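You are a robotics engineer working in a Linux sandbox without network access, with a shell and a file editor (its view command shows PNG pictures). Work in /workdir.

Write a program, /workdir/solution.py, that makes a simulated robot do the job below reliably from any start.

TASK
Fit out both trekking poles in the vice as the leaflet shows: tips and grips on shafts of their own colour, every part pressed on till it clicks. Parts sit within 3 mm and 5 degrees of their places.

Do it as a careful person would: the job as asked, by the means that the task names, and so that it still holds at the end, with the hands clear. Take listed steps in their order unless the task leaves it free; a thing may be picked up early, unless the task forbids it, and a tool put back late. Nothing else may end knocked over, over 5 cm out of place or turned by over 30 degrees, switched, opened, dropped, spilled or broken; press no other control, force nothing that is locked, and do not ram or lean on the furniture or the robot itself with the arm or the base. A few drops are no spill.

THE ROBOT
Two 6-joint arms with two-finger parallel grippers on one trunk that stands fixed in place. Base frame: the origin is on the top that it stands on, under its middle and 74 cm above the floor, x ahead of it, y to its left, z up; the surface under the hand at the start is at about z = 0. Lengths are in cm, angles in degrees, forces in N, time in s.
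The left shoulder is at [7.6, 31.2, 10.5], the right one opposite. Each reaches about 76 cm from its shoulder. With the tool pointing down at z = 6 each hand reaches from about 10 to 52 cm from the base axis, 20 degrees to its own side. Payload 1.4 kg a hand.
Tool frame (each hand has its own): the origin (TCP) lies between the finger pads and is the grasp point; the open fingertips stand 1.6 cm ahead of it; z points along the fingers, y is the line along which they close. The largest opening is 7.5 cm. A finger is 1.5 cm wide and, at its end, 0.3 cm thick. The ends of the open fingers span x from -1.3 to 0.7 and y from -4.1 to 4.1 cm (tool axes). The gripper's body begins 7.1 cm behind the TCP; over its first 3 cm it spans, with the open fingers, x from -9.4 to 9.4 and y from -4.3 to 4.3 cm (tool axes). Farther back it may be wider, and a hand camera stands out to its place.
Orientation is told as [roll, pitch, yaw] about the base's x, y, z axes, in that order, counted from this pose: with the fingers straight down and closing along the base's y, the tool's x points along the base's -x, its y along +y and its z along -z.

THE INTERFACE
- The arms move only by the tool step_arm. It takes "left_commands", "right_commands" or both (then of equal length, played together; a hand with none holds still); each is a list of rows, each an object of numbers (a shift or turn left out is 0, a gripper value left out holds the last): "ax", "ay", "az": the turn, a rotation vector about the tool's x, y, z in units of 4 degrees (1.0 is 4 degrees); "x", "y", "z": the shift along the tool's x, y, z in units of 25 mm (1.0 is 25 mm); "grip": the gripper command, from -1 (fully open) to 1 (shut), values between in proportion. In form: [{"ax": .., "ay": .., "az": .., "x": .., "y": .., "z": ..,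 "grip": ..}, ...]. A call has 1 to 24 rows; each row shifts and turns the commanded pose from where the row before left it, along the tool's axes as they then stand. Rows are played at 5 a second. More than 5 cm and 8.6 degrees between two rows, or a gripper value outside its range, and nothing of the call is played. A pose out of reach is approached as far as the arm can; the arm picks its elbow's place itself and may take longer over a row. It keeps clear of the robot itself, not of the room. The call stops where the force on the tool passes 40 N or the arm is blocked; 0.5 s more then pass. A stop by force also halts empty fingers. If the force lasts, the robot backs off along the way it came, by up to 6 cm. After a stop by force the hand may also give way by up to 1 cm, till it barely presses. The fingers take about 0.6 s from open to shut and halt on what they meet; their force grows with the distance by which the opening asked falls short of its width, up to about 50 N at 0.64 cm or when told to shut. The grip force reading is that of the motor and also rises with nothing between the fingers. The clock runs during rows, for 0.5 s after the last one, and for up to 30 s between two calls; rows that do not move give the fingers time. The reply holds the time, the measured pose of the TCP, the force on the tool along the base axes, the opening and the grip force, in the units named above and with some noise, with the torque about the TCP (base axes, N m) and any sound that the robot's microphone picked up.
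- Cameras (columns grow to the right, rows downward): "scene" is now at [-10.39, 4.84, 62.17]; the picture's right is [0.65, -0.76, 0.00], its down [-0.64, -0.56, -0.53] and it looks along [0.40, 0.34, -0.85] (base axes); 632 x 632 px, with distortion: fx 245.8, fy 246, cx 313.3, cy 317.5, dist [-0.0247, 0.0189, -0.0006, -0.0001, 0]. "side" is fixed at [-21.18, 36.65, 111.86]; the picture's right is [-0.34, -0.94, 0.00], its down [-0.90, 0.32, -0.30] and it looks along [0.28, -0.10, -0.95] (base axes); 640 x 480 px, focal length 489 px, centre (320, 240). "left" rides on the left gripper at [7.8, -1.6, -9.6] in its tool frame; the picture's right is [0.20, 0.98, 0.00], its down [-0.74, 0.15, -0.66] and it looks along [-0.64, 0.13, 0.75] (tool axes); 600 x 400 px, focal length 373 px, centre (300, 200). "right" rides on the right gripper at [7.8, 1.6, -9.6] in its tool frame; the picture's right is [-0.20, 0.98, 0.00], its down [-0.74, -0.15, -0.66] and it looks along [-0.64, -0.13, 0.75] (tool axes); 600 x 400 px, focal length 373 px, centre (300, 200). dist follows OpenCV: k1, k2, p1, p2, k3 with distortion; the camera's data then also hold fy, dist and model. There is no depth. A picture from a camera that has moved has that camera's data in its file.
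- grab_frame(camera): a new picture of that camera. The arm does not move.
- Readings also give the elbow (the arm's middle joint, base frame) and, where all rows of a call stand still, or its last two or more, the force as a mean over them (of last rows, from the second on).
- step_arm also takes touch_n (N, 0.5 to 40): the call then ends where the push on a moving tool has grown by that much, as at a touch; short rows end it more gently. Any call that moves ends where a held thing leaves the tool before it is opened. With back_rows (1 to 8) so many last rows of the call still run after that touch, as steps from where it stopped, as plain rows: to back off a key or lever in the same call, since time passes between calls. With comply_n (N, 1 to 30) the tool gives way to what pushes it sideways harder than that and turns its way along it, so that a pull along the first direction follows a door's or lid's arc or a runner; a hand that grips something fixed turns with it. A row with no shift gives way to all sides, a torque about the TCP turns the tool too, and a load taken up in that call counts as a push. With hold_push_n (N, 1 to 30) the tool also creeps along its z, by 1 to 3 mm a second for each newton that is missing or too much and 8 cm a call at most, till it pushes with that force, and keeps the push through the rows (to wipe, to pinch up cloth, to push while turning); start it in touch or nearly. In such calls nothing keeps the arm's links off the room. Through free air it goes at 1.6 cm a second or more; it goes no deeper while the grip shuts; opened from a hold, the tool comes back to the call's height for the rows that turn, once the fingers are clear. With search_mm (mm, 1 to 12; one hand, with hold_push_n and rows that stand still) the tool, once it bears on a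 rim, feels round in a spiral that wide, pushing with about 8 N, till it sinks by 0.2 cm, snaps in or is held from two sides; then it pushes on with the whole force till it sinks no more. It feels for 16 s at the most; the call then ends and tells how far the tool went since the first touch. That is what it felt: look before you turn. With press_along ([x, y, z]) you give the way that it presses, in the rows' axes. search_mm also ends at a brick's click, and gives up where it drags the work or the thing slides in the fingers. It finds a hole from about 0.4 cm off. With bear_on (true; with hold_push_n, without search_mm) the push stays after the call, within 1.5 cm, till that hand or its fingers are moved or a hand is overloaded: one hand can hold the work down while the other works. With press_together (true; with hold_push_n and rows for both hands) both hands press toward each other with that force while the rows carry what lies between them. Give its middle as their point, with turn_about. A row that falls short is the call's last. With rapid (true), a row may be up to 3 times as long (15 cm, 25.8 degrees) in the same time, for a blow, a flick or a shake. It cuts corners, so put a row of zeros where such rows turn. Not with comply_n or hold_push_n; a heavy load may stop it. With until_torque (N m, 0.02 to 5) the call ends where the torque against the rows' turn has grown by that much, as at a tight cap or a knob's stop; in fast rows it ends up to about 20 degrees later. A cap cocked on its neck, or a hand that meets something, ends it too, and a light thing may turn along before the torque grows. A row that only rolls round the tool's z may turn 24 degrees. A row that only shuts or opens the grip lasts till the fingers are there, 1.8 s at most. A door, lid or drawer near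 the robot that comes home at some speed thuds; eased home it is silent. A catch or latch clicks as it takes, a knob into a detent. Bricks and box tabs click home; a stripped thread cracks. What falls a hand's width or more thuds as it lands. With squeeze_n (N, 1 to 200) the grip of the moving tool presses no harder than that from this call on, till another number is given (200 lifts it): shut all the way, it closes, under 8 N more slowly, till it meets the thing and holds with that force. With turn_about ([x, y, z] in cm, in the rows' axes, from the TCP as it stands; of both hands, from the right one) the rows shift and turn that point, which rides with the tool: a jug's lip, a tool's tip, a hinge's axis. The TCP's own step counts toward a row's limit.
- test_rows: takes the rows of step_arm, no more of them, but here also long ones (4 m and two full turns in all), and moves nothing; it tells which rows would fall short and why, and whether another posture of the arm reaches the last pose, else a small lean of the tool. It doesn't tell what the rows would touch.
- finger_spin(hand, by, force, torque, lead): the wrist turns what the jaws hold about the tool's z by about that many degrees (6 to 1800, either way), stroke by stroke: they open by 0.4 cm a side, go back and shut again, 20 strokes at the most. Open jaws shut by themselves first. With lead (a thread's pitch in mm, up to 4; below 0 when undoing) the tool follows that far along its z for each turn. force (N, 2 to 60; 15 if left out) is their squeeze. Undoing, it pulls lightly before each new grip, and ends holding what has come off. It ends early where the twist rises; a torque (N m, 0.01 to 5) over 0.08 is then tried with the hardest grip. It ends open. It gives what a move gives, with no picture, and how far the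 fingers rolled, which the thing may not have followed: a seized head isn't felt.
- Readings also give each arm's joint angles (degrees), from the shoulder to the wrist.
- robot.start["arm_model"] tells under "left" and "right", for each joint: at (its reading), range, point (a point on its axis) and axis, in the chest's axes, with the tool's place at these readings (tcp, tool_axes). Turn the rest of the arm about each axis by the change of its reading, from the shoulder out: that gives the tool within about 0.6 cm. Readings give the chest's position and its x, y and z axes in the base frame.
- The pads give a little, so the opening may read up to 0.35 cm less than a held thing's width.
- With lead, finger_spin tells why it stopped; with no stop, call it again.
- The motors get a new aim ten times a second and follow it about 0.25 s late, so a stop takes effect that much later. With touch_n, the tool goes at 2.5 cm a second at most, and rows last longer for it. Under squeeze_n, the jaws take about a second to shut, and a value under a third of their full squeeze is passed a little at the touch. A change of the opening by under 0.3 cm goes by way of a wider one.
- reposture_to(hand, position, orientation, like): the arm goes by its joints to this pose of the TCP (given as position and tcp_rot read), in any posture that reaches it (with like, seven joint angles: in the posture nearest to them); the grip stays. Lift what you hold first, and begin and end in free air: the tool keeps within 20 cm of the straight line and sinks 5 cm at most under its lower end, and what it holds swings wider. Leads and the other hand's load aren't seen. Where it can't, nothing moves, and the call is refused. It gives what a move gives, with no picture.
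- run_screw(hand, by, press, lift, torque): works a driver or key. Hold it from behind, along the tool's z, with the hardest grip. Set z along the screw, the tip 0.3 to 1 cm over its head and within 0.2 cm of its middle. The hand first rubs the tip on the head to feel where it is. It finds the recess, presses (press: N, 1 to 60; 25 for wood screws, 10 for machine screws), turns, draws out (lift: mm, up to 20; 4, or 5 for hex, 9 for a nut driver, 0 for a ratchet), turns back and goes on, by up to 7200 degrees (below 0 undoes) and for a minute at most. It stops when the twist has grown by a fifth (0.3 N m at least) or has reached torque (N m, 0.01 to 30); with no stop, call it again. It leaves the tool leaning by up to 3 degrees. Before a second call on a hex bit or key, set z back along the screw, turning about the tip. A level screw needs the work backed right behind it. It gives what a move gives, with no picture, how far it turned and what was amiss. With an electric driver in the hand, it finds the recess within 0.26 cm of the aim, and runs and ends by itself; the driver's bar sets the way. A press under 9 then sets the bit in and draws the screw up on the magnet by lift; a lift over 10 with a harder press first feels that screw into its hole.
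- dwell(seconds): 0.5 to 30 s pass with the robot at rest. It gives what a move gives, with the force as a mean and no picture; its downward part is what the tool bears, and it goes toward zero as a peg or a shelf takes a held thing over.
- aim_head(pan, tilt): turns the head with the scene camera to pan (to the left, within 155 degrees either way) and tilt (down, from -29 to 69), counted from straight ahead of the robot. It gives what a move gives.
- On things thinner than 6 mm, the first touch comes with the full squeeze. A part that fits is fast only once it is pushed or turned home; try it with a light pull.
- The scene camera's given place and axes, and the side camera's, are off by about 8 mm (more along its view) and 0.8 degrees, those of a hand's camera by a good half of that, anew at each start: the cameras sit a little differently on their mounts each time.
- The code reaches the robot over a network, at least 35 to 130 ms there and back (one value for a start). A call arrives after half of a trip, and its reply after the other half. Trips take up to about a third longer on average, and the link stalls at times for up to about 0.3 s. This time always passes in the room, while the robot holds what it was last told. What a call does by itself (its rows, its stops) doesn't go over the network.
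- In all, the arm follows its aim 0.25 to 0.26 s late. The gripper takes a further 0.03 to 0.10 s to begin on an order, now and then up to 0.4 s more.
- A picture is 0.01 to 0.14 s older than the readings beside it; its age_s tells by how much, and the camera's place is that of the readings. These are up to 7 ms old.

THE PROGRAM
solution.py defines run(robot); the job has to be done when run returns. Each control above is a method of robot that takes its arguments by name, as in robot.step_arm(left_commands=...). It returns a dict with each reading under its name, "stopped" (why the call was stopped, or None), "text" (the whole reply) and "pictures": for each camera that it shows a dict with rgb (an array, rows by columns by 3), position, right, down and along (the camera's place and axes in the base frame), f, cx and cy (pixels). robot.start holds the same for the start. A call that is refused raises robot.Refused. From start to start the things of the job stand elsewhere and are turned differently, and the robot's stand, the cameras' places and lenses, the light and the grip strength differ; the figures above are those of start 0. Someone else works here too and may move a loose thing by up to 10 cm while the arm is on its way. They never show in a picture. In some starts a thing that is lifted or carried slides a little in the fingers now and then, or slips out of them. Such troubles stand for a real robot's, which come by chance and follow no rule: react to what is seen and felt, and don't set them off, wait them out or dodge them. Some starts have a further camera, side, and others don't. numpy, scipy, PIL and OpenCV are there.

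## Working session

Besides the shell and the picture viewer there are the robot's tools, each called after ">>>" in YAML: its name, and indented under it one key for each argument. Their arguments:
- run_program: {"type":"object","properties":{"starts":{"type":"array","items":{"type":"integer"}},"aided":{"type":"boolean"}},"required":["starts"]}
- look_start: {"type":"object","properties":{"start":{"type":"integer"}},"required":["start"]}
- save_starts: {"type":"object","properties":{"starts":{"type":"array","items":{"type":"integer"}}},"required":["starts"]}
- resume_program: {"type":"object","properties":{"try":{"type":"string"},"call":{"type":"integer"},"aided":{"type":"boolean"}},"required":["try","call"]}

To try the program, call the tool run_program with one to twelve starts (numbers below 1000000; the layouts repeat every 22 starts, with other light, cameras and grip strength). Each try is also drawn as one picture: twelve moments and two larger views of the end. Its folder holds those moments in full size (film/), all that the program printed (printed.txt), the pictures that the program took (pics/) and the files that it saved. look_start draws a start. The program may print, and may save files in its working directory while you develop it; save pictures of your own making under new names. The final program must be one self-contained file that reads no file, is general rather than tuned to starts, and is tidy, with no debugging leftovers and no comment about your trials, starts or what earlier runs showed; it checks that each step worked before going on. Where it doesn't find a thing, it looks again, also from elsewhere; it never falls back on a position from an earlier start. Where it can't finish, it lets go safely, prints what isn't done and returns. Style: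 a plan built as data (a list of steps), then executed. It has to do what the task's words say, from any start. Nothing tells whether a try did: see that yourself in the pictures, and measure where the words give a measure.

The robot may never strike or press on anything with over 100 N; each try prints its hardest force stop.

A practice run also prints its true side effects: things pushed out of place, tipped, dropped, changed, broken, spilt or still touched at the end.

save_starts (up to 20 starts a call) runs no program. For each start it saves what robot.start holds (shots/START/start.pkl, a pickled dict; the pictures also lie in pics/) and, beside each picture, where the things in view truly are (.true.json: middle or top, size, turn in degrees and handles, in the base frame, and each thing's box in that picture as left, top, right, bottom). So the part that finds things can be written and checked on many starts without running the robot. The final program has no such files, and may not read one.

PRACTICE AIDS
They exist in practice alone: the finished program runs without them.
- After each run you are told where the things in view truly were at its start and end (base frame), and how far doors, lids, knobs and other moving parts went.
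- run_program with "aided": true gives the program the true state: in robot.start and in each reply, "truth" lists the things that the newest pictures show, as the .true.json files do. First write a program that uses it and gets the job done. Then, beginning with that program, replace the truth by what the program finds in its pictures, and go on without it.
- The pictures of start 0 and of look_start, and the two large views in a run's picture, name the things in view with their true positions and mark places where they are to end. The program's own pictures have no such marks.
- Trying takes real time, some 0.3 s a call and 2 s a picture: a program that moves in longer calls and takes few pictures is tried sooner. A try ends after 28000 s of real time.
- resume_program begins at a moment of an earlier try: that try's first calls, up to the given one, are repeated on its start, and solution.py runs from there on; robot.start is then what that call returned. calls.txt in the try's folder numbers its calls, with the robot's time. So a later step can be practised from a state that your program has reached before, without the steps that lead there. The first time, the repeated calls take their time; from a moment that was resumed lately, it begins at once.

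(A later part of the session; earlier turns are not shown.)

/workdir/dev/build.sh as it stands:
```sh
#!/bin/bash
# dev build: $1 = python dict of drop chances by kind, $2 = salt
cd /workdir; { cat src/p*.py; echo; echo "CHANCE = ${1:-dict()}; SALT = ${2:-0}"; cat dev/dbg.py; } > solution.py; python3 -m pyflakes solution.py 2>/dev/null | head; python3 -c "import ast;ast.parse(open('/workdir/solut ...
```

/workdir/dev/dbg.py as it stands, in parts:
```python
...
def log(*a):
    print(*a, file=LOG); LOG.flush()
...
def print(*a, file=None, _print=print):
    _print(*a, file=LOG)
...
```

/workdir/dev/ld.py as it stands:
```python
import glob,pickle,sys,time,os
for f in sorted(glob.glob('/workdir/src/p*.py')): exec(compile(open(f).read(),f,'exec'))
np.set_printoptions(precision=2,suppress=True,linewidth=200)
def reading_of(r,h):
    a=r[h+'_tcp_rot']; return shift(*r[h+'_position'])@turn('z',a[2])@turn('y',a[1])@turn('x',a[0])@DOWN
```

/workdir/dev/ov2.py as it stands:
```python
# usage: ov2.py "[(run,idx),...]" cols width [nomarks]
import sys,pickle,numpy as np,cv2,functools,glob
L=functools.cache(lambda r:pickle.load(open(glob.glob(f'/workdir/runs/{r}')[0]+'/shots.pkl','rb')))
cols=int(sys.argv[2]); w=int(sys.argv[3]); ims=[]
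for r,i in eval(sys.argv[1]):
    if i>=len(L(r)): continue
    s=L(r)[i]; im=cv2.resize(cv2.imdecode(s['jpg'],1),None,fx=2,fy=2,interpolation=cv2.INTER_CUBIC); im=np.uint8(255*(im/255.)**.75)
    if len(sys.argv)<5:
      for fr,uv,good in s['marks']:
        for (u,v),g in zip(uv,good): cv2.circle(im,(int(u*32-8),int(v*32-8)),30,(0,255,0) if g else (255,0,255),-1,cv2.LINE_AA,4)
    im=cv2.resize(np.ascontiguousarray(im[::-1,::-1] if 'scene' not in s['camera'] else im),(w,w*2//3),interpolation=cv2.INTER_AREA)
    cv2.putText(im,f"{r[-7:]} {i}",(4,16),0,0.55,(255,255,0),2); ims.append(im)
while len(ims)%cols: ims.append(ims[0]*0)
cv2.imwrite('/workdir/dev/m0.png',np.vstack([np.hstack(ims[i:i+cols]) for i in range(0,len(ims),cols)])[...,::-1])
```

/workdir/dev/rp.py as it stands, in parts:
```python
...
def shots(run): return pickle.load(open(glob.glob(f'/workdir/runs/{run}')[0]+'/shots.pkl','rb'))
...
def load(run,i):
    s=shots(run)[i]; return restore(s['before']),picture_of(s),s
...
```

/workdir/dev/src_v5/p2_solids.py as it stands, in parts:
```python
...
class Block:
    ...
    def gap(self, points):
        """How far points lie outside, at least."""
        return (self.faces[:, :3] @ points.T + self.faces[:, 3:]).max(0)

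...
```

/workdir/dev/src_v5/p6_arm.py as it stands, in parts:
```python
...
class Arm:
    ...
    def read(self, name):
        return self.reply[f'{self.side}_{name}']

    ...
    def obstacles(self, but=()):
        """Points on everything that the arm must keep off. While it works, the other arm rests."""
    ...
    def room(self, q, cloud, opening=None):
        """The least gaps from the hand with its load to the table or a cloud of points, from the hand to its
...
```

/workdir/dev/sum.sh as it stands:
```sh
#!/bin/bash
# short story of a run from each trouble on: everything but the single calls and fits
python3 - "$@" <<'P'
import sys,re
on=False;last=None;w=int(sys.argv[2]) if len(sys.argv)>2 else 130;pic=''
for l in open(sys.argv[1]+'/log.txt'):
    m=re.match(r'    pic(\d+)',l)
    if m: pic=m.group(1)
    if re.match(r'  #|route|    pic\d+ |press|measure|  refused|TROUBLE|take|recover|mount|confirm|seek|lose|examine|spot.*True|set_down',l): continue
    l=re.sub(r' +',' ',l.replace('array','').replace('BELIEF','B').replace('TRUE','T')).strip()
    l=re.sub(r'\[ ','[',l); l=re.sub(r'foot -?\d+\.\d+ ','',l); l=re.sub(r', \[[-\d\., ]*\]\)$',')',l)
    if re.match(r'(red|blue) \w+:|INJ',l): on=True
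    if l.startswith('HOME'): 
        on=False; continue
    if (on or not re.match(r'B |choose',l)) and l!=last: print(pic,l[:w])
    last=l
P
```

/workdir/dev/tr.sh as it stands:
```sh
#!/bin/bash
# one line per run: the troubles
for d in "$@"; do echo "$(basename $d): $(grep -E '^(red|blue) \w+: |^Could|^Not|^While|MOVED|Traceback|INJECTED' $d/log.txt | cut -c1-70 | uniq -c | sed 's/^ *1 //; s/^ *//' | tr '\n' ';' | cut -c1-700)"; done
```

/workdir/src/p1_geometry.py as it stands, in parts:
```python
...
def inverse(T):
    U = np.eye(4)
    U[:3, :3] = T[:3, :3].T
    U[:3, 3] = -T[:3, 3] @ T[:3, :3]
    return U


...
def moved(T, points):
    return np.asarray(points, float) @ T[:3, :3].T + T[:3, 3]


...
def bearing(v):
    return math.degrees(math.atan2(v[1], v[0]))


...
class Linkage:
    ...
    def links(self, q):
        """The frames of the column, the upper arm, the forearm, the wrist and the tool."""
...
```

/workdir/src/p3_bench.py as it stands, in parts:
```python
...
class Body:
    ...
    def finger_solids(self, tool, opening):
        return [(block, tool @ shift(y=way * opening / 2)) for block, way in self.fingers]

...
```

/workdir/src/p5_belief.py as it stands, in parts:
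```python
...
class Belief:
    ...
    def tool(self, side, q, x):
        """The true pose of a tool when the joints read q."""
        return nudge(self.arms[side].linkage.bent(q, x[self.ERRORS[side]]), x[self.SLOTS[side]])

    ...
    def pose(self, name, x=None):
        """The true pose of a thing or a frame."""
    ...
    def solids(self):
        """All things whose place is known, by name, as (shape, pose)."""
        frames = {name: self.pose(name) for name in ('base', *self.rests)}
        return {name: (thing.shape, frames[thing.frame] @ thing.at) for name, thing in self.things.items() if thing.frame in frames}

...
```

>>> run_program:
  starts: [29,31,32,33,34,35,39,41]
  aided: true

```text
start 29: the program ran to its end; ended at 768 s after 502 calls; force stops 0; side effects: none; picture: runs/022_start29/film.png
truly, at the start (base frame, cm): red pole tip middle [24.4, 8.3, 4.6], turned -107.0 degrees; mud basket middle [31.4, 12.5, 1.8], turned -107.0 degrees; rubber foot middle [25.2, 14.3, 2.8], turned -107.0 degrees; red pole grip middle [30.7, 6.4, 7.0], turned -107.0 degrees; grip cap middle [19.6, 12.3, 2.0], turned -107.0 degrees; blue pole tip middle [11.4, -46.9, 4.6], turned -110.0 degrees; mud basket middle [14.5, -54.4, 1.8], turned -110.0 degrees; rubber foot middle [8.4, -52.2, 2.8], turned -110.0 degrees; blue pole grip middle [17.5, -49.0, 7.0], turned -110.0 degrees; grip cap middle [5.1, -47.3, 2.0], turned -110.0 degrees; leaflet middle [40.1, -29.3, 13.3], turned -99.0 degrees; left peg board middle [26.2, 10.9, 1.3], turned -107.0 degrees; right peg board middle [11.3, -50.0, 1.3], turned -110.0 degrees
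truly, at the end (base frame, cm): red pole tip middle [16.0, -3.5, 9.5], turned -9.0 degrees; mud basket middle [16.0, -3.5, 7.9], turned 143.0 degrees; rubber foot middle [16.1, -3.5, 12.5], turned -97.0 degrees; red pole grip middle [16.0, -12.5, 10.5], turned -103.0 degrees; grip cap middle [16.0, -12.5, 16.5], turned -119.0 degrees; blue pole tip middle [16.1, -21.5, 9.4], turned 96.0 degrees; mud basket middle [16.0, -21.5, 7.8], turned 16.0 degrees; rubber foot middle [16.1, -21.4, 12.4], turned 15.0 degrees; blue pole grip middle [16.0, -30.5, 10.5], turned -59.0 degrees; grip cap middle [16.0, -30.5, 16.5], turned -58.0 degrees; leaflet middle [40.1, -29.3, 13.3], turned -99.0 degrees; left peg board middle [26.3, 10.8, 1.3], turned -106.0 degrees; right peg board middle [11.3, -50.0, 1.3], turned -110.0 degrees

start 31: the program ran to its end; ended at 714 s after 481 calls; force stops 0; side effects: none; picture: runs/022_start31/film.png
truly, at the start (base frame, cm): red pole tip middle [11.3, 54.1, 4.6], turned -72.0 degrees; mud basket middle [14.7, 61.5, 1.8], turned -72.0 degrees; rubber foot middle [8.5, 59.5, 2.8], turned -72.0 degrees; red pole grip middle [17.5, 56.0, 7.0], turned -72.0 degrees; grip cap middle [5.0, 54.6, 2.0], turned -72.0 degrees; blue pole tip middle [24.4, -5.6, 4.6], turned -125.0 degrees; mud basket middle [25.5, -13.6, 1.8], turned -125.0 degrees; rubber foot middle [20.1, -9.9, 2.8], turned -125.0 degrees; blue pole grip middle [29.7, -9.3, 7.0], turned -125.0 degrees; grip cap middle [18.2, -4.3, 2.0], turned -125.0 degrees; leaflet middle [38.4, 29.1, 13.3], turned -99.0 degrees; left peg board middle [11.3, 57.2, 1.3], turned -72.0 degrees; right peg board middle [23.5, -8.6, 1.3], turned -125.0 degrees
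truly, at the end (base frame, cm): red pole tip middle [16.0, 36.5, 9.4], turned -179.0 degrees; mud basket middle [16.0, 36.5, 7.8], turned -99.0 degrees; rubber foot middle [16.0, 36.4, 12.4], turned -124.0 degrees; red pole grip middle [16.0, 27.5, 10.5], turned -136.0 degrees; grip cap middle [16.0, 27.5, 16.5], turned -175.0 degrees; blue pole tip middle [16.0, 18.5, 9.5], turned -11.0 degrees; mud basket middle [16.0, 18.5, 7.9], turned -37.0 degrees; rubber foot middle [16.1, 18.4, 12.5], turned -100.0 degrees; blue pole grip middle [16.0, 9.5, 10.5], turned -129.0 degrees; grip cap middle [16.0, 9.5, 16.5], turned -124.0 degrees; left peg board middle [11.4, 57.2, 1.3], turned -72.0 degrees; leaflet middle [38.4, 29.1, 13.3], turned -99.0 degrees; right peg board middle [23.5, -8.6, 1.3], turned -125.0 degrees

start 32: the program ran to its end; ended at 607 s after 410 calls; force stops 0; side effects: none; picture: runs/022_start32/film.png
truly, at the start (base frame, cm): red pole tip middle [5.0, 45.3, 4.6], turned -62.0 degrees; mud basket middle [7.1, 53.2, 1.8], turned -62.0 degrees; rubber foot middle [1.3, 50.2, 2.8], turned -62.0 degrees; red pole grip middle [10.7, 48.3, 7.0], turned -62.0 degrees; grip cap middle [-1.3, 44.8, 2.0], turned -62.0 degrees; blue pole tip middle [16.6, -7.2, 4.6], turned -68.0 degrees; mud basket middle [24.0, -10.7, 1.8], turned -68.0 degrees; rubber foot middle [18.0, -13.2, 2.8], turned -68.0 degrees; blue pole grip middle [22.7, -4.8, 7.0], turned -68.0 degrees; grip cap middle [12.2, -11.7, 2.0], turned -68.0 degrees; leaflet middle [37.2, 33.8, 13.3], turned -83.0 degrees; left peg board middle [4.5, 48.4, 1.3], turned -62.0 degrees; right peg board middle [18.7, -9.6, 1.3], turned -68.0 degrees
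truly, at the end (base frame, cm): red pole tip middle [16.0, 36.5, 9.4], turned -167.0 degrees; mud basket middle [16.0, 36.5, 7.8], turned -97.0 degrees; rubber foot middle [16.1, 36.5, 12.4], turned -134.0 degrees; red pole grip middle [16.0, 27.5, 10.5], turned -126.0 degrees; grip cap middle [16.0, 27.5, 16.5], turned -118.0 degrees; blue pole tip middle [16.0, 18.5, 9.4], turned -9.0 degrees; mud basket middle [16.0, 18.5, 7.8], turned -58.0 degrees; rubber foot middle [16.1, 18.4, 12.4], turned -64.0 degrees; blue pole grip middle [16.0, 9.5, 10.5], turned -67.0 degrees; grip cap middle [16.0, 9.5, 16.5], turned -51.0 degrees; leaflet middle [37.2, 33.8, 13.3], turned -83.0 degrees; left peg board middle [4.5, 48.4, 1.3], turned -62.0 degrees; right peg board middle [18.7, -9.6, 1.3], turned -68.0 degrees

start 33: the program ran to its end; ended at 647 s after 424 calls; force stops 0; side effects: none; picture: runs/022_start33/film.png
truly, at the start (base frame, cm): red pole tip middle [6.8, 50.8, 4.6], turned -61.0 degrees; mud basket middle [8.6, 58.7, 1.8], turned -61.0 degrees; rubber foot middle [2.9, 55.5, 2.8], turned -61.0 degrees; red pole grip middle [12.4, 54.0, 7.0], turned -61.0 degrees; grip cap middle [0.5, 50.1, 2.0], turned -61.0 degrees; blue pole tip middle [16.4, -5.3, 4.6], turned -93.0 degrees; mud basket middle [21.5, -11.6, 1.8], turned -93.0 degrees; rubber foot middle [15.0, -11.3, 2.8], turned -93.0 degrees; blue pole grip middle [22.8, -5.7, 7.0], turned -93.0 degrees; grip cap middle [10.4, -7.5, 2.0], turned -93.0 degrees; leaflet middle [43.6, 13.2, 13.3], turned -89.0 degrees; right peg board middle [17.2, -8.4, 1.3], turned -93.0 degrees; left peg board middle [6.1, 53.9, 1.3], turned -61.0 degrees
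truly, at the end (base frame, cm): red pole tip middle [16.0, 36.5, 9.4], turned -166.0 degrees; mud basket middle [16.0, 36.5, 7.8], turned -85.0 degrees; rubber foot middle [16.0, 36.5, 12.4], turned -126.0 degrees; red pole grip middle [16.0, 27.5, 10.5], turned -124.0 degrees; grip cap middle [16.0, 27.5, 16.5], turned 150.0 degrees; blue pole tip middle [16.0, 18.5, 9.4], turned 15.0 degrees; mud basket middle [16.0, 18.5, 7.8], turned -87.0 degrees; rubber foot middle [16.1, 18.4, 12.4], turned -65.0 degrees; blue pole grip middle [16.0, 9.5, 10.5], turned -93.0 degrees; grip cap middle [16.0, 9.5, 16.5], turned -75.0 degrees; left peg board middle [6.1, 53.9, 1.3], turned -61.0 degrees; right peg board middle [17.2, -8.4, 1.3], turned -93.0 degrees; leaflet middle [43.6, 13.2, 13.3], turned -89.0 degrees

start 34: the program ran to its end; ended at 661 s after 423 calls; force stops 0; side effects: none; picture: runs/022_start34/film.png
truly, at the start (base frame, cm): red pole tip middle [8.7, 52.9, 4.6], turned -71.0 degrees; mud basket middle [12.0, 60.4, 1.8], turned -71.0 degrees; rubber foot middle [5.8, 58.3, 2.8], turned -71.0 degrees; red pole grip middle [14.8, 55.0, 7.0], turned -71.0 degrees; grip cap middle [2.4, 53.4, 2.0], turned -71.0 degrees; blue pole tip middle [15.3, -8.0, 4.6], turned -89.0 degrees; mud basket middle [20.8, -14.0, 1.8], turned -89.0 degrees; rubber foot middle [14.3, -14.0, 2.8], turned -89.0 degrees; blue pole grip middle [21.8, -7.9, 7.0], turned -89.0 degrees; grip cap middle [9.5, -10.6, 2.0], turned -89.0 degrees; leaflet middle [40.8, 21.5, 13.3], turned -105.0 degrees; right peg board middle [16.3, -11.0, 1.3], turned -89.0 degrees; left peg board middle [8.6, 56.1, 1.3], turned -71.0 degrees
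truly, at the end (base frame, cm): red pole tip middle [16.0, 36.5, 9.4], turned -173.0 degrees; mud basket middle [16.0, 36.5, 7.8], turned -83.0 degrees; rubber foot middle [16.1, 36.5, 12.4], turned -130.0 degrees; red pole grip middle [16.0, 27.5, 10.5], turned -130.0 degrees; grip cap middle [16.0, 27.5, 16.5], turned -178.0 degrees; blue pole tip middle [16.1, 18.4, 9.4], turned -12.0 degrees; mud basket middle [16.0, 18.5, 7.8], turned -74.0 degrees; rubber foot middle [16.1, 18.4, 12.4], turned -66.0 degrees; blue pole grip middle [16.0, 9.5, 10.5], turned -135.0 degrees; grip cap middle [16.0, 9.5, 16.5], turned -48.0 degrees; left peg board middle [8.6, 56.1, 1.3], turned -71.0 degrees; leaflet middle [40.8, 21.5, 13.3], turned -105.0 degrees; right peg board middle [16.2, -11.0, 1.3], turned -89.0 degrees

start 35: the program ran to its end; ended at 634 s after 403 calls; force stops 0; side effects: none; picture: runs/022_start35/film.png
truly, at the start (base frame, cm): red pole tip middle [8.7, 49.3, 4.6], turned -72.0 degrees; mud basket middle [12.1, 56.7, 1.8], turned -72.0 degrees; rubber foot middle [5.9, 54.7, 2.8], turned -72.0 degrees; red pole grip middle [14.9, 51.3, 7.0], turned -72.0 degrees; grip cap middle [2.4, 49.9, 2.0], turned -72.0 degrees; blue pole tip middle [18.7, -5.8, 4.6], turned -98.0 degrees; mud basket middle [23.3, -12.6, 1.8], turned -98.0 degrees; rubber foot middle [16.9, -11.6, 2.8], turned -98.0 degrees; blue pole grip middle [25.2, -6.8, 7.0], turned -98.0 degrees; grip cap middle [12.6, -7.5, 2.0], turned -98.0 degrees; leaflet middle [43.6, 35.7, 13.3], turned -105.0 degrees; right peg board middle [19.3, -8.9, 1.3], turned -98.0 degrees; left peg board middle [8.8, 52.5, 1.3], turned -72.0 degrees
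truly, at the end (base frame, cm): red pole tip middle [16.0, 36.5, 9.4], turned -171.0 degrees; mud basket middle [16.0, 36.5, 7.8], turned -96.0 degrees; rubber foot middle [16.0, 36.5, 12.4], turned -131.0 degrees; red pole grip middle [16.0, 27.5, 10.5], turned -139.0 degrees; grip cap middle [16.0, 27.5, 16.5], turned 147.0 degrees; blue pole tip middle [16.0, 18.5, 9.4], turned -13.0 degrees; mud basket middle [16.0, 18.5, 7.8], turned -72.0 degrees; rubber foot middle [16.0, 18.4, 12.4], turned -72.0 degrees; blue pole grip middle [16.0, 9.5, 10.5], turned -99.0 degrees; grip cap middle [16.0, 9.5, 16.5], turned -82.0 degrees; left peg board middle [8.8, 52.5, 1.3], turned -72.0 degrees; leaflet middle [43.6, 35.7, 13.3], turned -105.0 degrees; right peg board middle [19.3, -8.9, 1.3], turned -98.0 degrees

start 39: the program ran to its end; ended at 612 s after 423 calls; force stops 0; side effects: none; picture: runs/022_start39/film.png
truly, at the start (base frame, cm): red pole tip middle [14.3, 10.8, 4.6], turned -100.0 degrees; mud basket middle [20.8, 15.8, 1.8], turned -100.0 degrees; rubber foot middle [14.4, 16.9, 2.8], turned -100.0 degrees; red pole grip middle [20.7, 9.7, 7.0], turned -100.0 degrees; grip cap middle [9.1, 14.3, 2.0], turned -100.0 degrees; blue pole tip middle [9.7, -47.4, 4.6], turned -94.0 degrees; mud basket middle [14.8, -53.8, 1.8], turned -94.0 degrees; rubber foot middle [8.3, -53.4, 2.8], turned -94.0 degrees; blue pole grip middle [16.2, -47.9, 7.0], turned -94.0 degrees; grip cap middle [3.7, -49.5, 2.0], turned -94.0 degrees; leaflet middle [39.5, -21.1, 13.3], turned -83.0 degrees; right peg board middle [10.5, -50.5, 1.3], turned -94.0 degrees; left peg board middle [15.8, 13.6, 1.3], turned -100.0 degrees
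truly, at the end (base frame, cm): red pole tip middle [16.0, -3.4, 9.4], turned -40.0 degrees; mud basket middle [16.0, -3.5, 7.8], turned -103.0 degrees; rubber foot middle [16.0, -3.4, 12.4], turned -96.0 degrees; red pole grip middle [16.0, -12.5, 10.5], turned -137.0 degrees; grip cap middle [16.0, -12.5, 16.5], turned -154.0 degrees; blue pole tip middle [16.0, -21.5, 9.5], turned 80.0 degrees; mud basket middle [16.0, -21.5, 7.9], turned 2.0 degrees; rubber foot middle [15.9, -21.5, 12.5], turned 24.0 degrees; blue pole grip middle [16.0, -30.5, 10.5], turned -66.0 degrees; grip cap middle [16.0, -30.5, 16.5], turned 26.0 degrees; leaflet middle [39.5, -21.1, 13.3], turned -83.0 degrees; left peg board middle [15.8, 13.6, 1.3], turned -100.0 degrees; right peg board middle [10.5, -50.5, 1.3], turned -94.0 degrees

start 41: the program ran to its end; ended at 612 s after 380 calls; force stops 0; side effects: none; picture: runs/022_start41/film.png
truly, at the start (base frame, cm): red pole tip middle [4.8, 48.6, 4.6], turned -76.0 degrees; mud basket middle [8.7, 55.7, 1.8], turned -76.0 degrees; rubber foot middle [2.4, 54.1, 2.8], turned -76.0 degrees; red pole grip middle [11.1, 50.1, 7.0], turned -76.0 degrees; grip cap middle [-1.4, 49.6, 2.0], turned -76.0 degrees; blue pole tip middle [21.6, -5.5, 4.6], turned -93.0 degrees; mud basket middle [26.8, -11.7, 1.8], turned -93.0 degrees; rubber foot middle [20.3, -11.4, 2.8], turned -93.0 degrees; blue pole grip middle [28.1, -5.7, 7.0], turned -93.0 degrees; grip cap middle [15.7, -7.7, 2.0], turned -93.0 degrees; leaflet middle [44.5, 31.9, 13.3], turned -107.0 degrees; right peg board middle [22.5, -8.5, 1.3], turned -93.0 degrees; left peg board middle [5.1, 51.7, 1.3], turned -76.0 degrees
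truly, at the end (base frame, cm): red pole tip middle [16.0, 36.5, 9.4], turned -156.0 degrees; mud basket middle [16.0, 36.5, 7.8], turned -93.0 degrees; rubber foot middle [16.0, 36.6, 12.4], turned -128.0 degrees; red pole grip middle [16.0, 27.5, 10.5], turned -140.0 degrees; grip cap middle [16.0, 27.5, 16.5], turned 137.0 degrees; blue pole tip middle [16.1, 18.4, 9.4], turned 16.0 degrees; mud basket middle [16.0, 18.5, 7.8], turned -79.0 degrees; rubber foot middle [16.1, 18.4, 12.4], turned -71.0 degrees; blue pole grip middle [16.0, 9.5, 10.5], turned -98.0 degrees; grip cap middle [16.0, 9.5, 16.5], turned -80.0 degrees; left peg board middle [5.1, 51.7, 1.3], turned -76.0 degrees; leaflet middle [44.5, 31.9, 13.3], turned -107.0 degrees; right peg board middle [22.4, -8.5, 1.3], turned -93.0 degrees
```

```bash
cd /workdir; dev/tr.sh runs/022*; grep -h "real time" runs/022*/log.txt | cut -c1-14 | tr '\n' ' '; dev/build.sh "dict(tip=.4,basket=.3,foot=.4,grip=.3,cap=.3,shove=.15,board=.1)" 5
```

```text
022_start29: blue cap: it is not where it should be;
022_start31: blue foot: the blue foot has been moved;
022_start32: 
022_start33: 
022_start34: red cap: it is not where it should be;
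022_start35: 
022_start39: 
022_start41: 
real time 1069 real time 1044 real time 933. real time 968. real time 949. real time 904. real time 922. real time 893. 
```

>>> run_program:
  starts: [45,46,58,64]
  aided: true

```text
start 45: the program ran to its end; ended at 848 s after 422 calls; force stops 0; side effects: none; picture: runs/023_start45/film.png
truly, at the start (base frame, cm): red pole tip middle [17.3, 8.9, 4.6], turned -86.0 degrees; mud basket middle [22.4, 15.3, 1.8], turned -86.0 degrees; rubber foot middle [16.0, 14.8, 2.8], turned -86.0 degrees; red pole grip middle [23.8, 9.3, 7.0], turned -86.0 degrees; grip cap middle [11.4, 11.0, 2.0], turned -86.0 degrees; blue pole tip middle [23.5, -44.0, 4.6], turned -90.0 degrees; mud basket middle [29.0, -50.0, 1.8], turned -90.0 degrees; rubber foot middle [22.5, -50.0, 2.8], turned -90.0 degrees; blue pole grip middle [30.0, -44.0, 7.0], turned -90.0 degrees; grip cap middle [17.7, -46.5, 2.0], turned -90.0 degrees; right peg board middle [24.5, -47.0, 1.3], turned -90.0 degrees; left peg board middle [18.1, 12.0, 1.3], turned -86.0 degrees; leaflet middle [43.9, -7.2, 13.3], turned -83.0 degrees
truly, at the end (base frame, cm): red pole tip middle [16.0, -3.5, 9.4], turned 4.0 degrees; mud basket middle [22.4, 15.3, 1.8], turned -86.0 degrees; rubber foot middle [16.0, 14.8, 2.8], turned -86.0 degrees; red pole grip middle [23.8, 9.3, 7.0], turned -86.0 degrees; grip cap middle [11.4, 11.0, 2.0], turned -86.0 degrees; blue pole tip middle [22.5, -43.3, 4.7], turned -90.0 degrees; mud basket middle [29.0, -50.0, 1.8], turned -90.0 degrees; rubber foot middle [22.5, -50.0, 2.8], turned -90.0 degrees; blue pole grip middle [30.0, -44.0, 7.0], turned -90.0 degrees; grip cap middle [17.7, -46.5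, 2.0], turned -90.0 degrees; right peg board middle [24.5, -47.0, 1.3], turned -90.0 degrees; leaflet middle [43.9, -7.2, 13.3], turned -83.0 degrees; left peg board middle [18.1, 12.0, 1.3], turned -86.0 degrees

start 46: the program ran to its end; ended at 1663 s after 1047 calls; force stops 0; side effects: none; picture: runs/023_start46/film.png
truly, at the start (base frame, cm): red pole tip middle [8.0, 48.5, 4.6], turned -67.0 degrees; mud basket middle [10.7, 56.1, 1.8], turned -67.0 degrees; rubber foot middle [4.7, 53.6, 2.8], turned -67.0 degrees; red pole grip middle [13.9, 51.0, 7.0], turned -67.0 degrees; grip cap middle [1.6, 48.5, 2.0], turned -67.0 degrees; blue pole tip middle [20.3, -4.5, 4.6], turned -91.0 degrees; mud basket middle [25.8, -10.6, 1.8], turned -91.0 degrees; rubber foot middle [19.3, -10.5, 2.8], turned -91.0 degrees; blue pole grip middle [26.8, -4.6, 7.0], turned -91.0 degrees; grip cap middle [14.5, -6.9, 2.0], turned -91.0 degrees; leaflet middle [42.8, 31.8, 13.3], turned -97.0 degrees; right peg board middle [21.3, -7.5, 1.3], turned -91.0 degrees; left peg board middle [7.7, 51.6, 1.3], turned -67.0 degrees
truly, at the end (base frame, cm): red pole tip middle [16.0, 36.5, 9.5], turned -87.0 degrees; mud basket middle [16.0, 36.5, 7.9], turned -161.0 degrees; rubber foot middle [16.0, 36.5, 12.5], turned 17.0 degrees; red pole grip middle [16.0, 27.5, 10.5], turned 66.0 degrees; grip cap middle [16.0, 27.5, 16.5], turned -146.0 degrees; blue pole tip middle [16.0, 18.5, 9.4], turned -27.0 degrees; mud basket middle [16.0, 18.5, 7.8], turned -82.0 degrees; rubber foot middle [16.0, 18.4, 12.4], turned -64.0 degrees; blue pole grip middle [16.0, 9.5, 10.5], turned -8.0 degrees; grip cap middle [16.0, 9.5, 16.5], turned -79.0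 degrees; left peg board middle [7.7, 51.6, 1.3], turned -67.0 degrees; leaflet middle [43.3, 32.6, 13.3], turned -97.0 degrees; right peg board middle [21.4, -7.5, 1.3], turned -91.0 degrees

start 58: the program ran to its end; ended at 1423 s after 1524 calls; force stops 0; side effects: none; picture: runs/023_start58/film.png
truly, at the start (base frame, cm): red pole tip middle [17.6, 0.1, 4.6], turned -72.0 degrees; mud basket middle [21.0, 7.5, 1.8], turned -72.0 degrees; rubber foot middle [14.8, 5.5, 2.8], turned -72.0 degrees; red pole grip middle [23.8, 2.1, 7.0], turned -72.0 degrees; grip cap middle [11.3, 0.7, 2.0], turned -72.0 degrees; blue pole tip middle [3.4, -54.4, 4.6], turned -94.0 degrees; mud basket middle [8.4, -60.9, 1.8], turned -94.0 degrees; rubber foot middle [1.9, -60.4, 2.8], turned -94.0 degrees; blue pole grip middle [9.9, -54.9, 7.0], turned -94.0 degrees; grip cap middle [-2.6, -56.5, 2.0], turned -94.0 degrees; leaflet middle [42.3, -37.6, 13.3], turned -106.0 degrees; left peg board middle [17.6, 3.2, 1.3], turned -72.0 degrees; right peg board middle [4.2, -57.5, 1.3], turned -94.0 degrees
truly, at the end (base frame, cm): red pole tip middle [16.0, -13.6, 9.4], turned -167.0 degrees; mud basket middle [21.0, 7.5, 1.8], turned -72.0 degrees; rubber foot middle [14.8, 5.5, 2.8], turned -72.0 degrees; red pole grip middle [23.8, 2.0, 7.0], turned -72.0 degrees; grip cap middle [11.3, 0.7, 2.0], turned -72.0 degrees; blue pole tip middle [26.8, -51.1, 0.8], turned -41.0 degrees; mud basket middle [8.4, -60.9, 1.8], turned -94.0 degrees; rubber foot middle [2.0, -60.4, 2.8], turned -94.0 degrees; blue pole grip middle [9.9, -55.0, 7.0], turned -94.0 degrees; grip cap middle [-2.6, -56.5, 2.0], turned -94.0 degrees; leaflet middle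 [41.9, -37.2, 13.3], turned -107.0 degrees; right peg board middle [4.2, -57.5, 1.3], turned -94.0 degrees; left peg board middle [17.6, 3.2, 1.3], turned -72.0 degrees

start 64: the program ran to its end; ended at 616 s after 392 calls; force stops 0; side effects: none; picture: runs/023_start64/film.png
truly, at the start (base frame, cm): red pole tip middle [21.9, 3.3, 4.6], turned -105.0 degrees; mud basket middle [28.7, 7.7, 1.8], turned -105.0 degrees; rubber foot middle [22.5, 9.3, 2.8], turned -105.0 degrees; red pole grip middle [28.2, 1.6, 7.0], turned -105.0 degrees; grip cap middle [16.9, 7.2, 2.0], turned -105.0 degrees; blue pole tip middle [2.4, -53.8, 4.6], turned -87.0 degrees; mud basket middle [8.2, -59.5, 1.8], turned -87.0 degrees; rubber foot middle [1.7, -59.8, 2.8], turned -87.0 degrees; blue pole grip middle [8.9, -53.4, 7.0], turned -87.0 degrees; grip cap middle [-3.3, -56.5, 2.0], turned -87.0 degrees; leaflet middle [39.9, -33.2, 13.3], turned -82.0 degrees; left peg board middle [23.6, 5.9, 1.3], turned -105.0 degrees; right peg board middle [3.6, -56.7, 1.3], turned -87.0 degrees
truly, at the end (base frame, cm): red pole tip middle [16.0, -13.5, 9.5], turned 167.0 degrees; mud basket middle [16.0, -13.5, 7.9], turned -85.0 degrees; rubber foot middle [16.0, -13.4, 12.5], turned -110.0 degrees; red pole grip middle [16.0, -22.5, 10.5], turned -124.0 degrees; grip cap middle [16.0, -22.5, 16.5], turned -157.0 degrees; blue pole tip middle [16.0, -31.5, 9.4], turned 77.0 degrees; mud basket middle [16.0, -31.5, 7.8], turned -76.0 degrees; rubber foot middle [15.9, -31.5, 12.4], turned -28.0 degrees; blue pole grip middle [16.0, -40.5, 10.5], turned -38.0 degrees; grip cap middle [16.0, -40.5, 16.5], turned -11.0 degrees; leaflet middle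 [39.9, -33.2, 13.3], turned -82.0 degrees; left peg board middle [23.7, 5.9, 1.3], turned -105.0 degrees; right peg board middle [3.6, -56.7, 1.3], turned -87.0 degrees
```

```bash
cd /workdir; dev/tr.sh runs/023*; dev/sum.sh runs/023_start45 120 | head -30
```

```text
023_start45: INJECTED DROP at row 0;red tip: it has slipped out of the fingers;red tip: a pose is out of reach;INJECTED DROP at row 1;blue tip: it has slipped out of the fingers;blue tip: it is nowhere to be seen;12 blue tip: there is no place to look from;Could not fit the blue tip: there is no place to look from.;While giving up: there is no clear way;Not done: fit the blue tip, fit the red basket, fit the blue basket, f;
023_start46: red tip: it has slipped out of the fingers;red tip: the arm was stopped: stopped in row 1 (left hand): the held t;red tip: no hand could get at it;red tip: the red foot has been moved;red tip: the red basket has been moved;INJECTED no hand;red foot: no hand could get at it;blue foot: it has slipped out of the fingers;INJECTED DROP at row 11;red grip: it has slipped out of the fingers;red grip: a pose is out of reach;red grip: it is not where it should be;INJECTED DROP at row 7;blue grip: it has slipped out of the fingers;MOVED leaflet [ 42.8  31.8 -97. ] [ 43.3  32.5 -97. ] call 725;blue grip: there is nowhere to put it;INJECTED DROP at row 0;red cap: it has slipped out of the fingers;
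023_start58: INJECTED DROP at row 0;red tip: it has slipped out of the fingers;INJECTED DROP at row 11;blue tip: it has slipped out of the fingers;blue tip: no hand could get at it;blue tip: it is nowhere to be seen;3 blue tip: it is not where it should be;MOVED leaflet [  42.3  -37.6 -106. ] [  42.1  -37.2 -107. ] call 1259;blue tip: it is nowhere to be seen;blue tip: no hand could get at it;Could not fit the blue tip: no hand could get at it.;Not done: fit the blue tip, fit the red basket, fit the blue basket, f;
023_start64: INJECTED DROP at row 0;blue cap: it has slipped out of the fingers;
 DROPS {'red tip': 4, 'blue tip': 0, 'blue foot': 4, 'red cap': 2}
11 INJECTED DROP at row 0
11 red tip: it has slipped out of the fingers
13 B red tip [17.79 -4.16 9.84] tilt 36.2 T ([16.9, -1.5, 9.9], 39)
13 choose red tip right lean -0 hold 2.9 twist 83
20 red tip: a pose is out of reach
24 B red tip [17.12 -1.54 9.92] tilt 38.7 T ([16.9, -1.5, 9.9], 39)
24 choose red tip right lean 35 hold 2.6 twist -4
29 B red tip [16.93 -1.5 12.97] tilt 38.8 T ([16.9, -1.3, 12.9], 39)
34 B red tip [15.88 -3.59 9.26] tilt 0.5 T ([16.0, -3.5, 9.4], 1)
35 choose blue tip right lean -0 hold 2.9 twist -91
39 INJECTED DROP at row 1
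39 blue tip: it has slipped out of the fingers
40 next [23.65 -44.07 0. ] 0
42 patches [([23.79, -43.96, 1. ])]
44 next [23.79 -43.96 1. ] 1
46 patches []
46 next [23.79 -43.96 1. ] 2
48 patches [([23.64, -44.07, 1. ])]
48 next [5.4 -40.79 -0. ] 0
50 patches []
50 overview
51 patches []
51 next [39.4 -47.27 0. ] 0
53 patches []
53 next [11.15 -37.04 -0. ] 0
55 patches [([24.39, -44.83, 1. ])]
55 next [21.16 -71.28 -0. ] 0
57 patches []
57 next [26.14 -16.78 0. ] 0
```

```bash
cd /workdir; dev/sum.sh runs/023_start58 110 | head -50
```

```text
 DROPS {'red tip': 4, 'blue tip': 2, 'red foot': 2}
12 INJECTED DROP at row 0
12 red tip: it has slipped out of the fingers
14 B red tip [16.14 -13.69 10.65] tilt 7.8 T ([16.4, -13.2, 10.7], 8)
14 choose red tip right lean 0 hold 3.0 twist -43
18 B red tip [15.97 -13.56 10.49] tilt 8.1 T ([16.4, -13.2, 10.5], 8)
18 B red tip [15.7 -13.9 9.39] tilt 0.7 T ([16.0, -13.6, 9.4], 2)
19 choose blue tip right lean -0 hold 2.9 twist -42
20 choose blue tip right lean 5 hold 2.9 twist -112
24 B blue tip [3.58 -54.95 7.61] tilt 0.5 T ([3.5, -54.6, 7.7], 0)
24 INJECTED DROP at row 11
24 blue tip: it has slipped out of the fingers
24 next [14.88 -45.33 0. ] 0
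26 patches [([26.1 , -51.03, 1.13])]
26 next [26.1 -51.03 1.13] 1
28 patches [([26.58, -51.4 , 1.45])]
30 next [26.1 -51.03 1.13] 2
32 patches [([26.56, -51.11, 1.32])]
33 B blue tip [26.55 -51.21 1.8 ] tilt 100.2 T ([27.4, -51.5, 0.8], 96)
33 shove blue tip
34 blue tip: no hand could get at it
34 next [25.19 -54.46 0. ] 0
34 next [21.75 -53.83 0. ] 0
34 next [22.04 -60.08 0. ] 0
34 next [22.46 -48.58 0. ] 0
34 overview
34 next [16.5 -54.62 0. ] 0
34 next [26.82 -64.04 0. ] 0
34 next [17.82 -63.36 0. ] 0
34 next [24.43 -44.06 0. ] 0
34 next [15.72 -49.62 0. ] 0
34 next [31.34 -66.26 0. ] 0
34 next [22.11 -68.58 0. ] 0
34 next [15.79 -59.87 0. ] 0
34 next [25.14 -38.31 0. ] 0
34 next [8.21 -48.18 0. ] 0
34 next [35.6 -68.23 0. ] 0
34 next [14.61 -69.63 0. ] 0
34 next [27.64 -72.79 0. ] 0
34 next [28.55 -60.78 0. ] 0
34 next [25.96 -49.05 0. ] 0
34 next [19.91 -75.85 0. ] 0
34 next [41.11 -68.94 0. ] 0
34 next [26.1 -33.3 0. ] 0
34 next [8.61 -69.18 0. ] 0
34 next [3.98 -50.71 0. ] 0
34 next [33.91 -75.74 0. ] 0
34 next [7.67 -42.93 0. ] 0
34 next [21.9 -40.83 0. ] 0
34 next [26.19 -80.3 0. ] 0
```

```bash
cd /workdir; export OMP_NUM_THREADS=1; grep -n -B12 -m1 "route \[\]" runs/023_start45/log.txt | cut -c1-150; echo; grep -n -A14 -m1 "^shove" runs/023_start58/log.txt | cut -c1-150; python3 dev/ov2.py "[('023_start45',40),('023_start45',42),('023_start45',44),('023_start45',48),('023_start58',28),('023_start58',34)]" 3 440 nomarks
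```

```text
153-    pic13 part  [ 0. -0. -0.  0. -0.  0.] FAILED 0.08 n=76 
154-    pic13 part  [ 0.  0. -0. -0.  0.  0.] FAILED 0.04 n=45 
155-    pic13 part  [ 0.58 -0.9   0.53  3.11  2.57 -0.69] ok 0.79 n=42 
156-    pic13 shading 0.58
157-    BELIEF red tip [17.79 -4.16  9.84] foot 6.95 tilt 36.2 TRUE ([16.9, -1.5, 9.9], 39, [6.4, 13.4])
158-    BELIEF red tip [17.79 -4.16  9.84] foot 6.95 tilt 36.2 TRUE ([16.9, -1.5, 9.9], 39, [6.4, 13.4])
159-route [17.65 22.  ]
160-  #52 t=100 L 15 rows   [27.87 20.64 20.24] F [ 1.7 -0.1  0.5] w 3.03 0.0 
161-  #53 t=103 L 15 rows   [23.49 37.74 21.97] F [0.8 0.4 2.6] w 3.03 0.1 
162-route [22.07 22.  ]
163-  #54 t=107 R 14 rows   [ 16.95 -45.53  22.  ] F [-0.5  0.9 -1.6] w 7.5 0.0 
164-route [22.   12.57]
165:route []

318:shove blue tip
319-route [ 8.46 13.    6.22]
320-  #119 t=242 R 1 rows  grip 1.00 [ 21.66 -46.6    8.41] F [-1.3  0.6 -0.6] w 0.0 39.8 
321-route [ 8.41 13.   13.    6.22]
322-  #120 t=246 R 4 rows   [ 21.62 -46.75  13.  ] F [ 1.3  0.4 -1.8] w 0.0 40.0 
323-  #121 t=249 R 13 rows   [ 22.84 -55.23  13.1 ] F [-1.1  2.8 -1.7] w 0.0 40.5 
324-  #122 t=250 R 5 rows   [ 22.59 -55.41   6.25] F [-0.3 -0.2  1.1] w 0.0 40.6 
325-    pic34 part  [ 0.  0.  0.  0. -0.  0.] FAILED 0.15 n=86 
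326-  #124 t=256 R 21 rows {'touch_n': 8}  [ 22.66 -55.39   2.22] F [ 0.2 -0.2  0.5] w 0.0 39.7 
327-  #125 t=261 R 24 rows {'touch_n': 10}  [ 26.19 -49.65   1.85] F [-0.2 -1.7 -0.6] w 0.0 39.9 
328-lose blue tip
329-TROUBLE in take no hand could get at it
330-TROUBLE in take no hand could get at it
331-blue tip: no hand could get at it
332-recover blue tip
```

View /workdir/dev/m0.png

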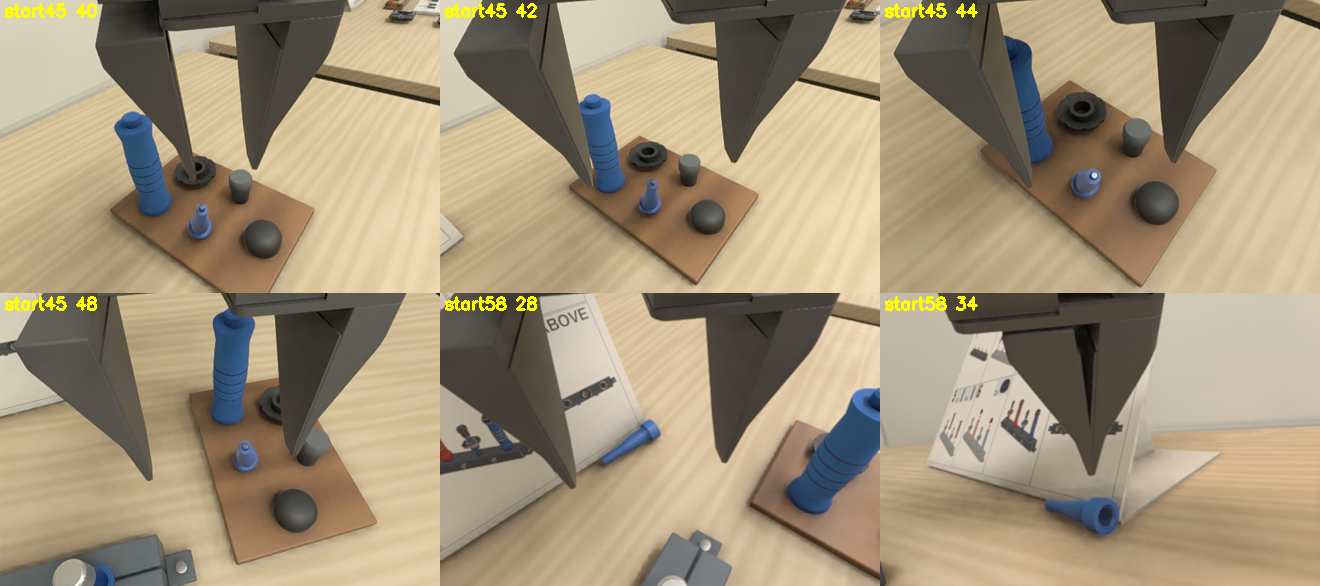

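```bash
cd /workdir; export OMP_NUM_THREADS=1; python3 - <<'E'
import re
for run in ('023_start45','023_start58'):
    L=open(f'runs/{run}/log.txt').read().split('\n')
    # first long stretch of empty routes
    c=0
    for i,l in enumerate(L):
        c=c+1 if l=='route []' else 0
        if c==12: break
    print(run,i); print('\n'.join(x[:130] for x in L[:i] if re.match(r'  #|next|overview|recover|TROUBLE',x)).split('\n')[-7:])
E
cat > dev/t_rt.py <<'E'
exec(open('/workdir/dev/rp.py').read())
def who(s,q):
    B=s.belief; F=B.links(s.side,q); hand=s.body.finger_solids(F['tool'],s.opening)+[(b,F['tool']) for b in s.body.hand]+[(b,F[n]) for n,b in s.body.links.items()]
    return min((round(float(b.gap(moved(inverse(T)@T0,sh.cloud)).min()),1),'ffffffrmscUFL'[i],nm) for i,(b,T) in enumerate(hand) for nm,(sh,T0) in B.solids().items())
if __name__=='__main__':
  run=sys.argv[1]; S=shots(run); B,pic,s=load(run,int(sys.argv[2])%len(S))
  for arm in B.arms.values():
    cloud=arm.obstacles(); print(arm.side,arm.tool()[:3,3],arm.q,arm.room(arm.q,cloud),who(arm,arm.q),B.pose('leaflet')[:2,3],bearing(B.pose('leaflet')[:3,0]),B.pose('vice')[:2,3])
E
python3 dev/t_rt.py 023_start45 -1; grep -E "^  #" runs/023_start45/log.txt | tail -16 | cut -c1-70
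```

```text
023_start45 870
['  #339 t=654 R 1 rows  grip -1.00 [ 23.08 -38.04  21.9 ] F [ 0.7 -0.3  1.3] w 7.44 0.0 ', 'next [ 6.11 45.21  0.  ] 0', '  #340 t=655 L 1 rows  grip -1.00 [23.26 38.25 21.96] F [-0.3  0.  -1.1] w 7.48 0.0 ', '  #342 t=660 L 8 rows   [23.21 38.17 30.88] F [ 0.4  0.8 -0.6] w 7.48 0.0 ', '  #343 t=664 L 17 rows   [ 5.49 41.89 17.59] F [1.8 0.9 0.7] w 7.48 0.0 ', 'next [-2.39 30.2   0.  ] 0', '  #345 t=666 L 1 rows  grip -1.00 [ 5.48 41.89 17.59] F [ 0.2  0.2 -0.5] w 7.48 0.1 ']
023_start58 348
["  #125 t=261 R 24 rows {'touch_n': 10}  [ 26.19 -49.65   1.85] F [-0.2 -1.7 -0.6] w 0.0 39.9 ", 'TROUBLE in take no hand could get at it', 'TROUBLE in take no hand could get at it', 'recover blue tip', '  #126 t=263 R 9 rows   [ 26.21 -49.54   5.37] F [-0.1 -1.6 -1.2] w 0.0 40.3 ', 'next [ 25.19 -54.46   0.  ] 0', '  #127 t=265 R 1 rows  grip -1.00 [ 26.26 -49.58   5.46] F [-0.5  0.1 -0.9] w 7.48 0.2 ']
left [-2.59 23.17 16.89] [143.27 -33.08 115.56  84.52  90.06   5.96] [5.   3.82 5.38] (6.0, 'f', 'mast') [43.5 -7.5] 4.000000006017 [ 16.   -17.06]
right [ 22.88 -38.31  22.02] [-26.04 -17.43  96.27  86.07  89.46  -0.9 ] [5.   5.   4.07] (4.1, 'U', 'blue thick stub') [43.5 -7.5] 4.000000006017 [ 16.   -17.06]
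  #404 t=808 L 6 rows   [15.77 35.27 17.33] F [0.  0.5 0.6] w 7.48 0.1
  #406 t=810 L 1 rows  grip -1.00 [15.77 35.26 17.34] F [0.4 1.8 0.1] 
  #408 t=816 L 20 rows   [12.18 19.93 17.41] F [ 0.1  0.9 -0.5] w 7.48
  #409 t=820 L 20 rows   [-4.15 23.   17.37] F [ 0.1 -0.9  0.5] w 7.48
  #411 t=823 L 11 rows   [-4.24 23.11 19.85] F [ 0.1 -1.2  0.1] w 7.48
  #412 t=826 L 8 rows   [-4.24 23.   22.27] F [-0.6  0.7  0.6] w 7.48 
  #413 t=829 L 11 rows   [-4.09 23.07 24.59] F [-1.2  0.3  0.8] w 7.48
  #414 t=832 L 6 rows   [-4.13 23.08 26.87] F [ 0.5 -1.5  0. ] w 7.48 
  #415 t=834 L 9 rows   [-4.12 23.04 29.05] F [0.5 0.6 0.9] w 7.48 0.0
  #416 t=837 L 6 rows   [-4.16 23.01 31.21] F [-0.2  0.8 -2.6] w 7.48 
  #417 t=839 L 6 rows   [-4.16 23.05 33.36] F [ 0.   0.5 -1.4] w 7.48 
  #418 t=841 L 6 rows   [-4.14 23.02 35.45] F [ 0.  -0.4 -1.1] w 7.48 
  #419 t=843 L 6 rows   [-4.16 23.1  37.59] F [-0.8  0.1  2.5] w 7.48 
  #420 t=845 L 3 rows   [-4.16 23.09 37.57] F [-0.1  0.3 -0.8] w 7.48 
  #421 t=847 L 3 rows   [-4.16 23.09 37.57] F [0.1 0.3 1.1] w 7.48 0.0
  #422 t=848 L 3 rows   [-4.16 23.09 37.56] F [-0.3  0.1  0.8] w 7.48 
```

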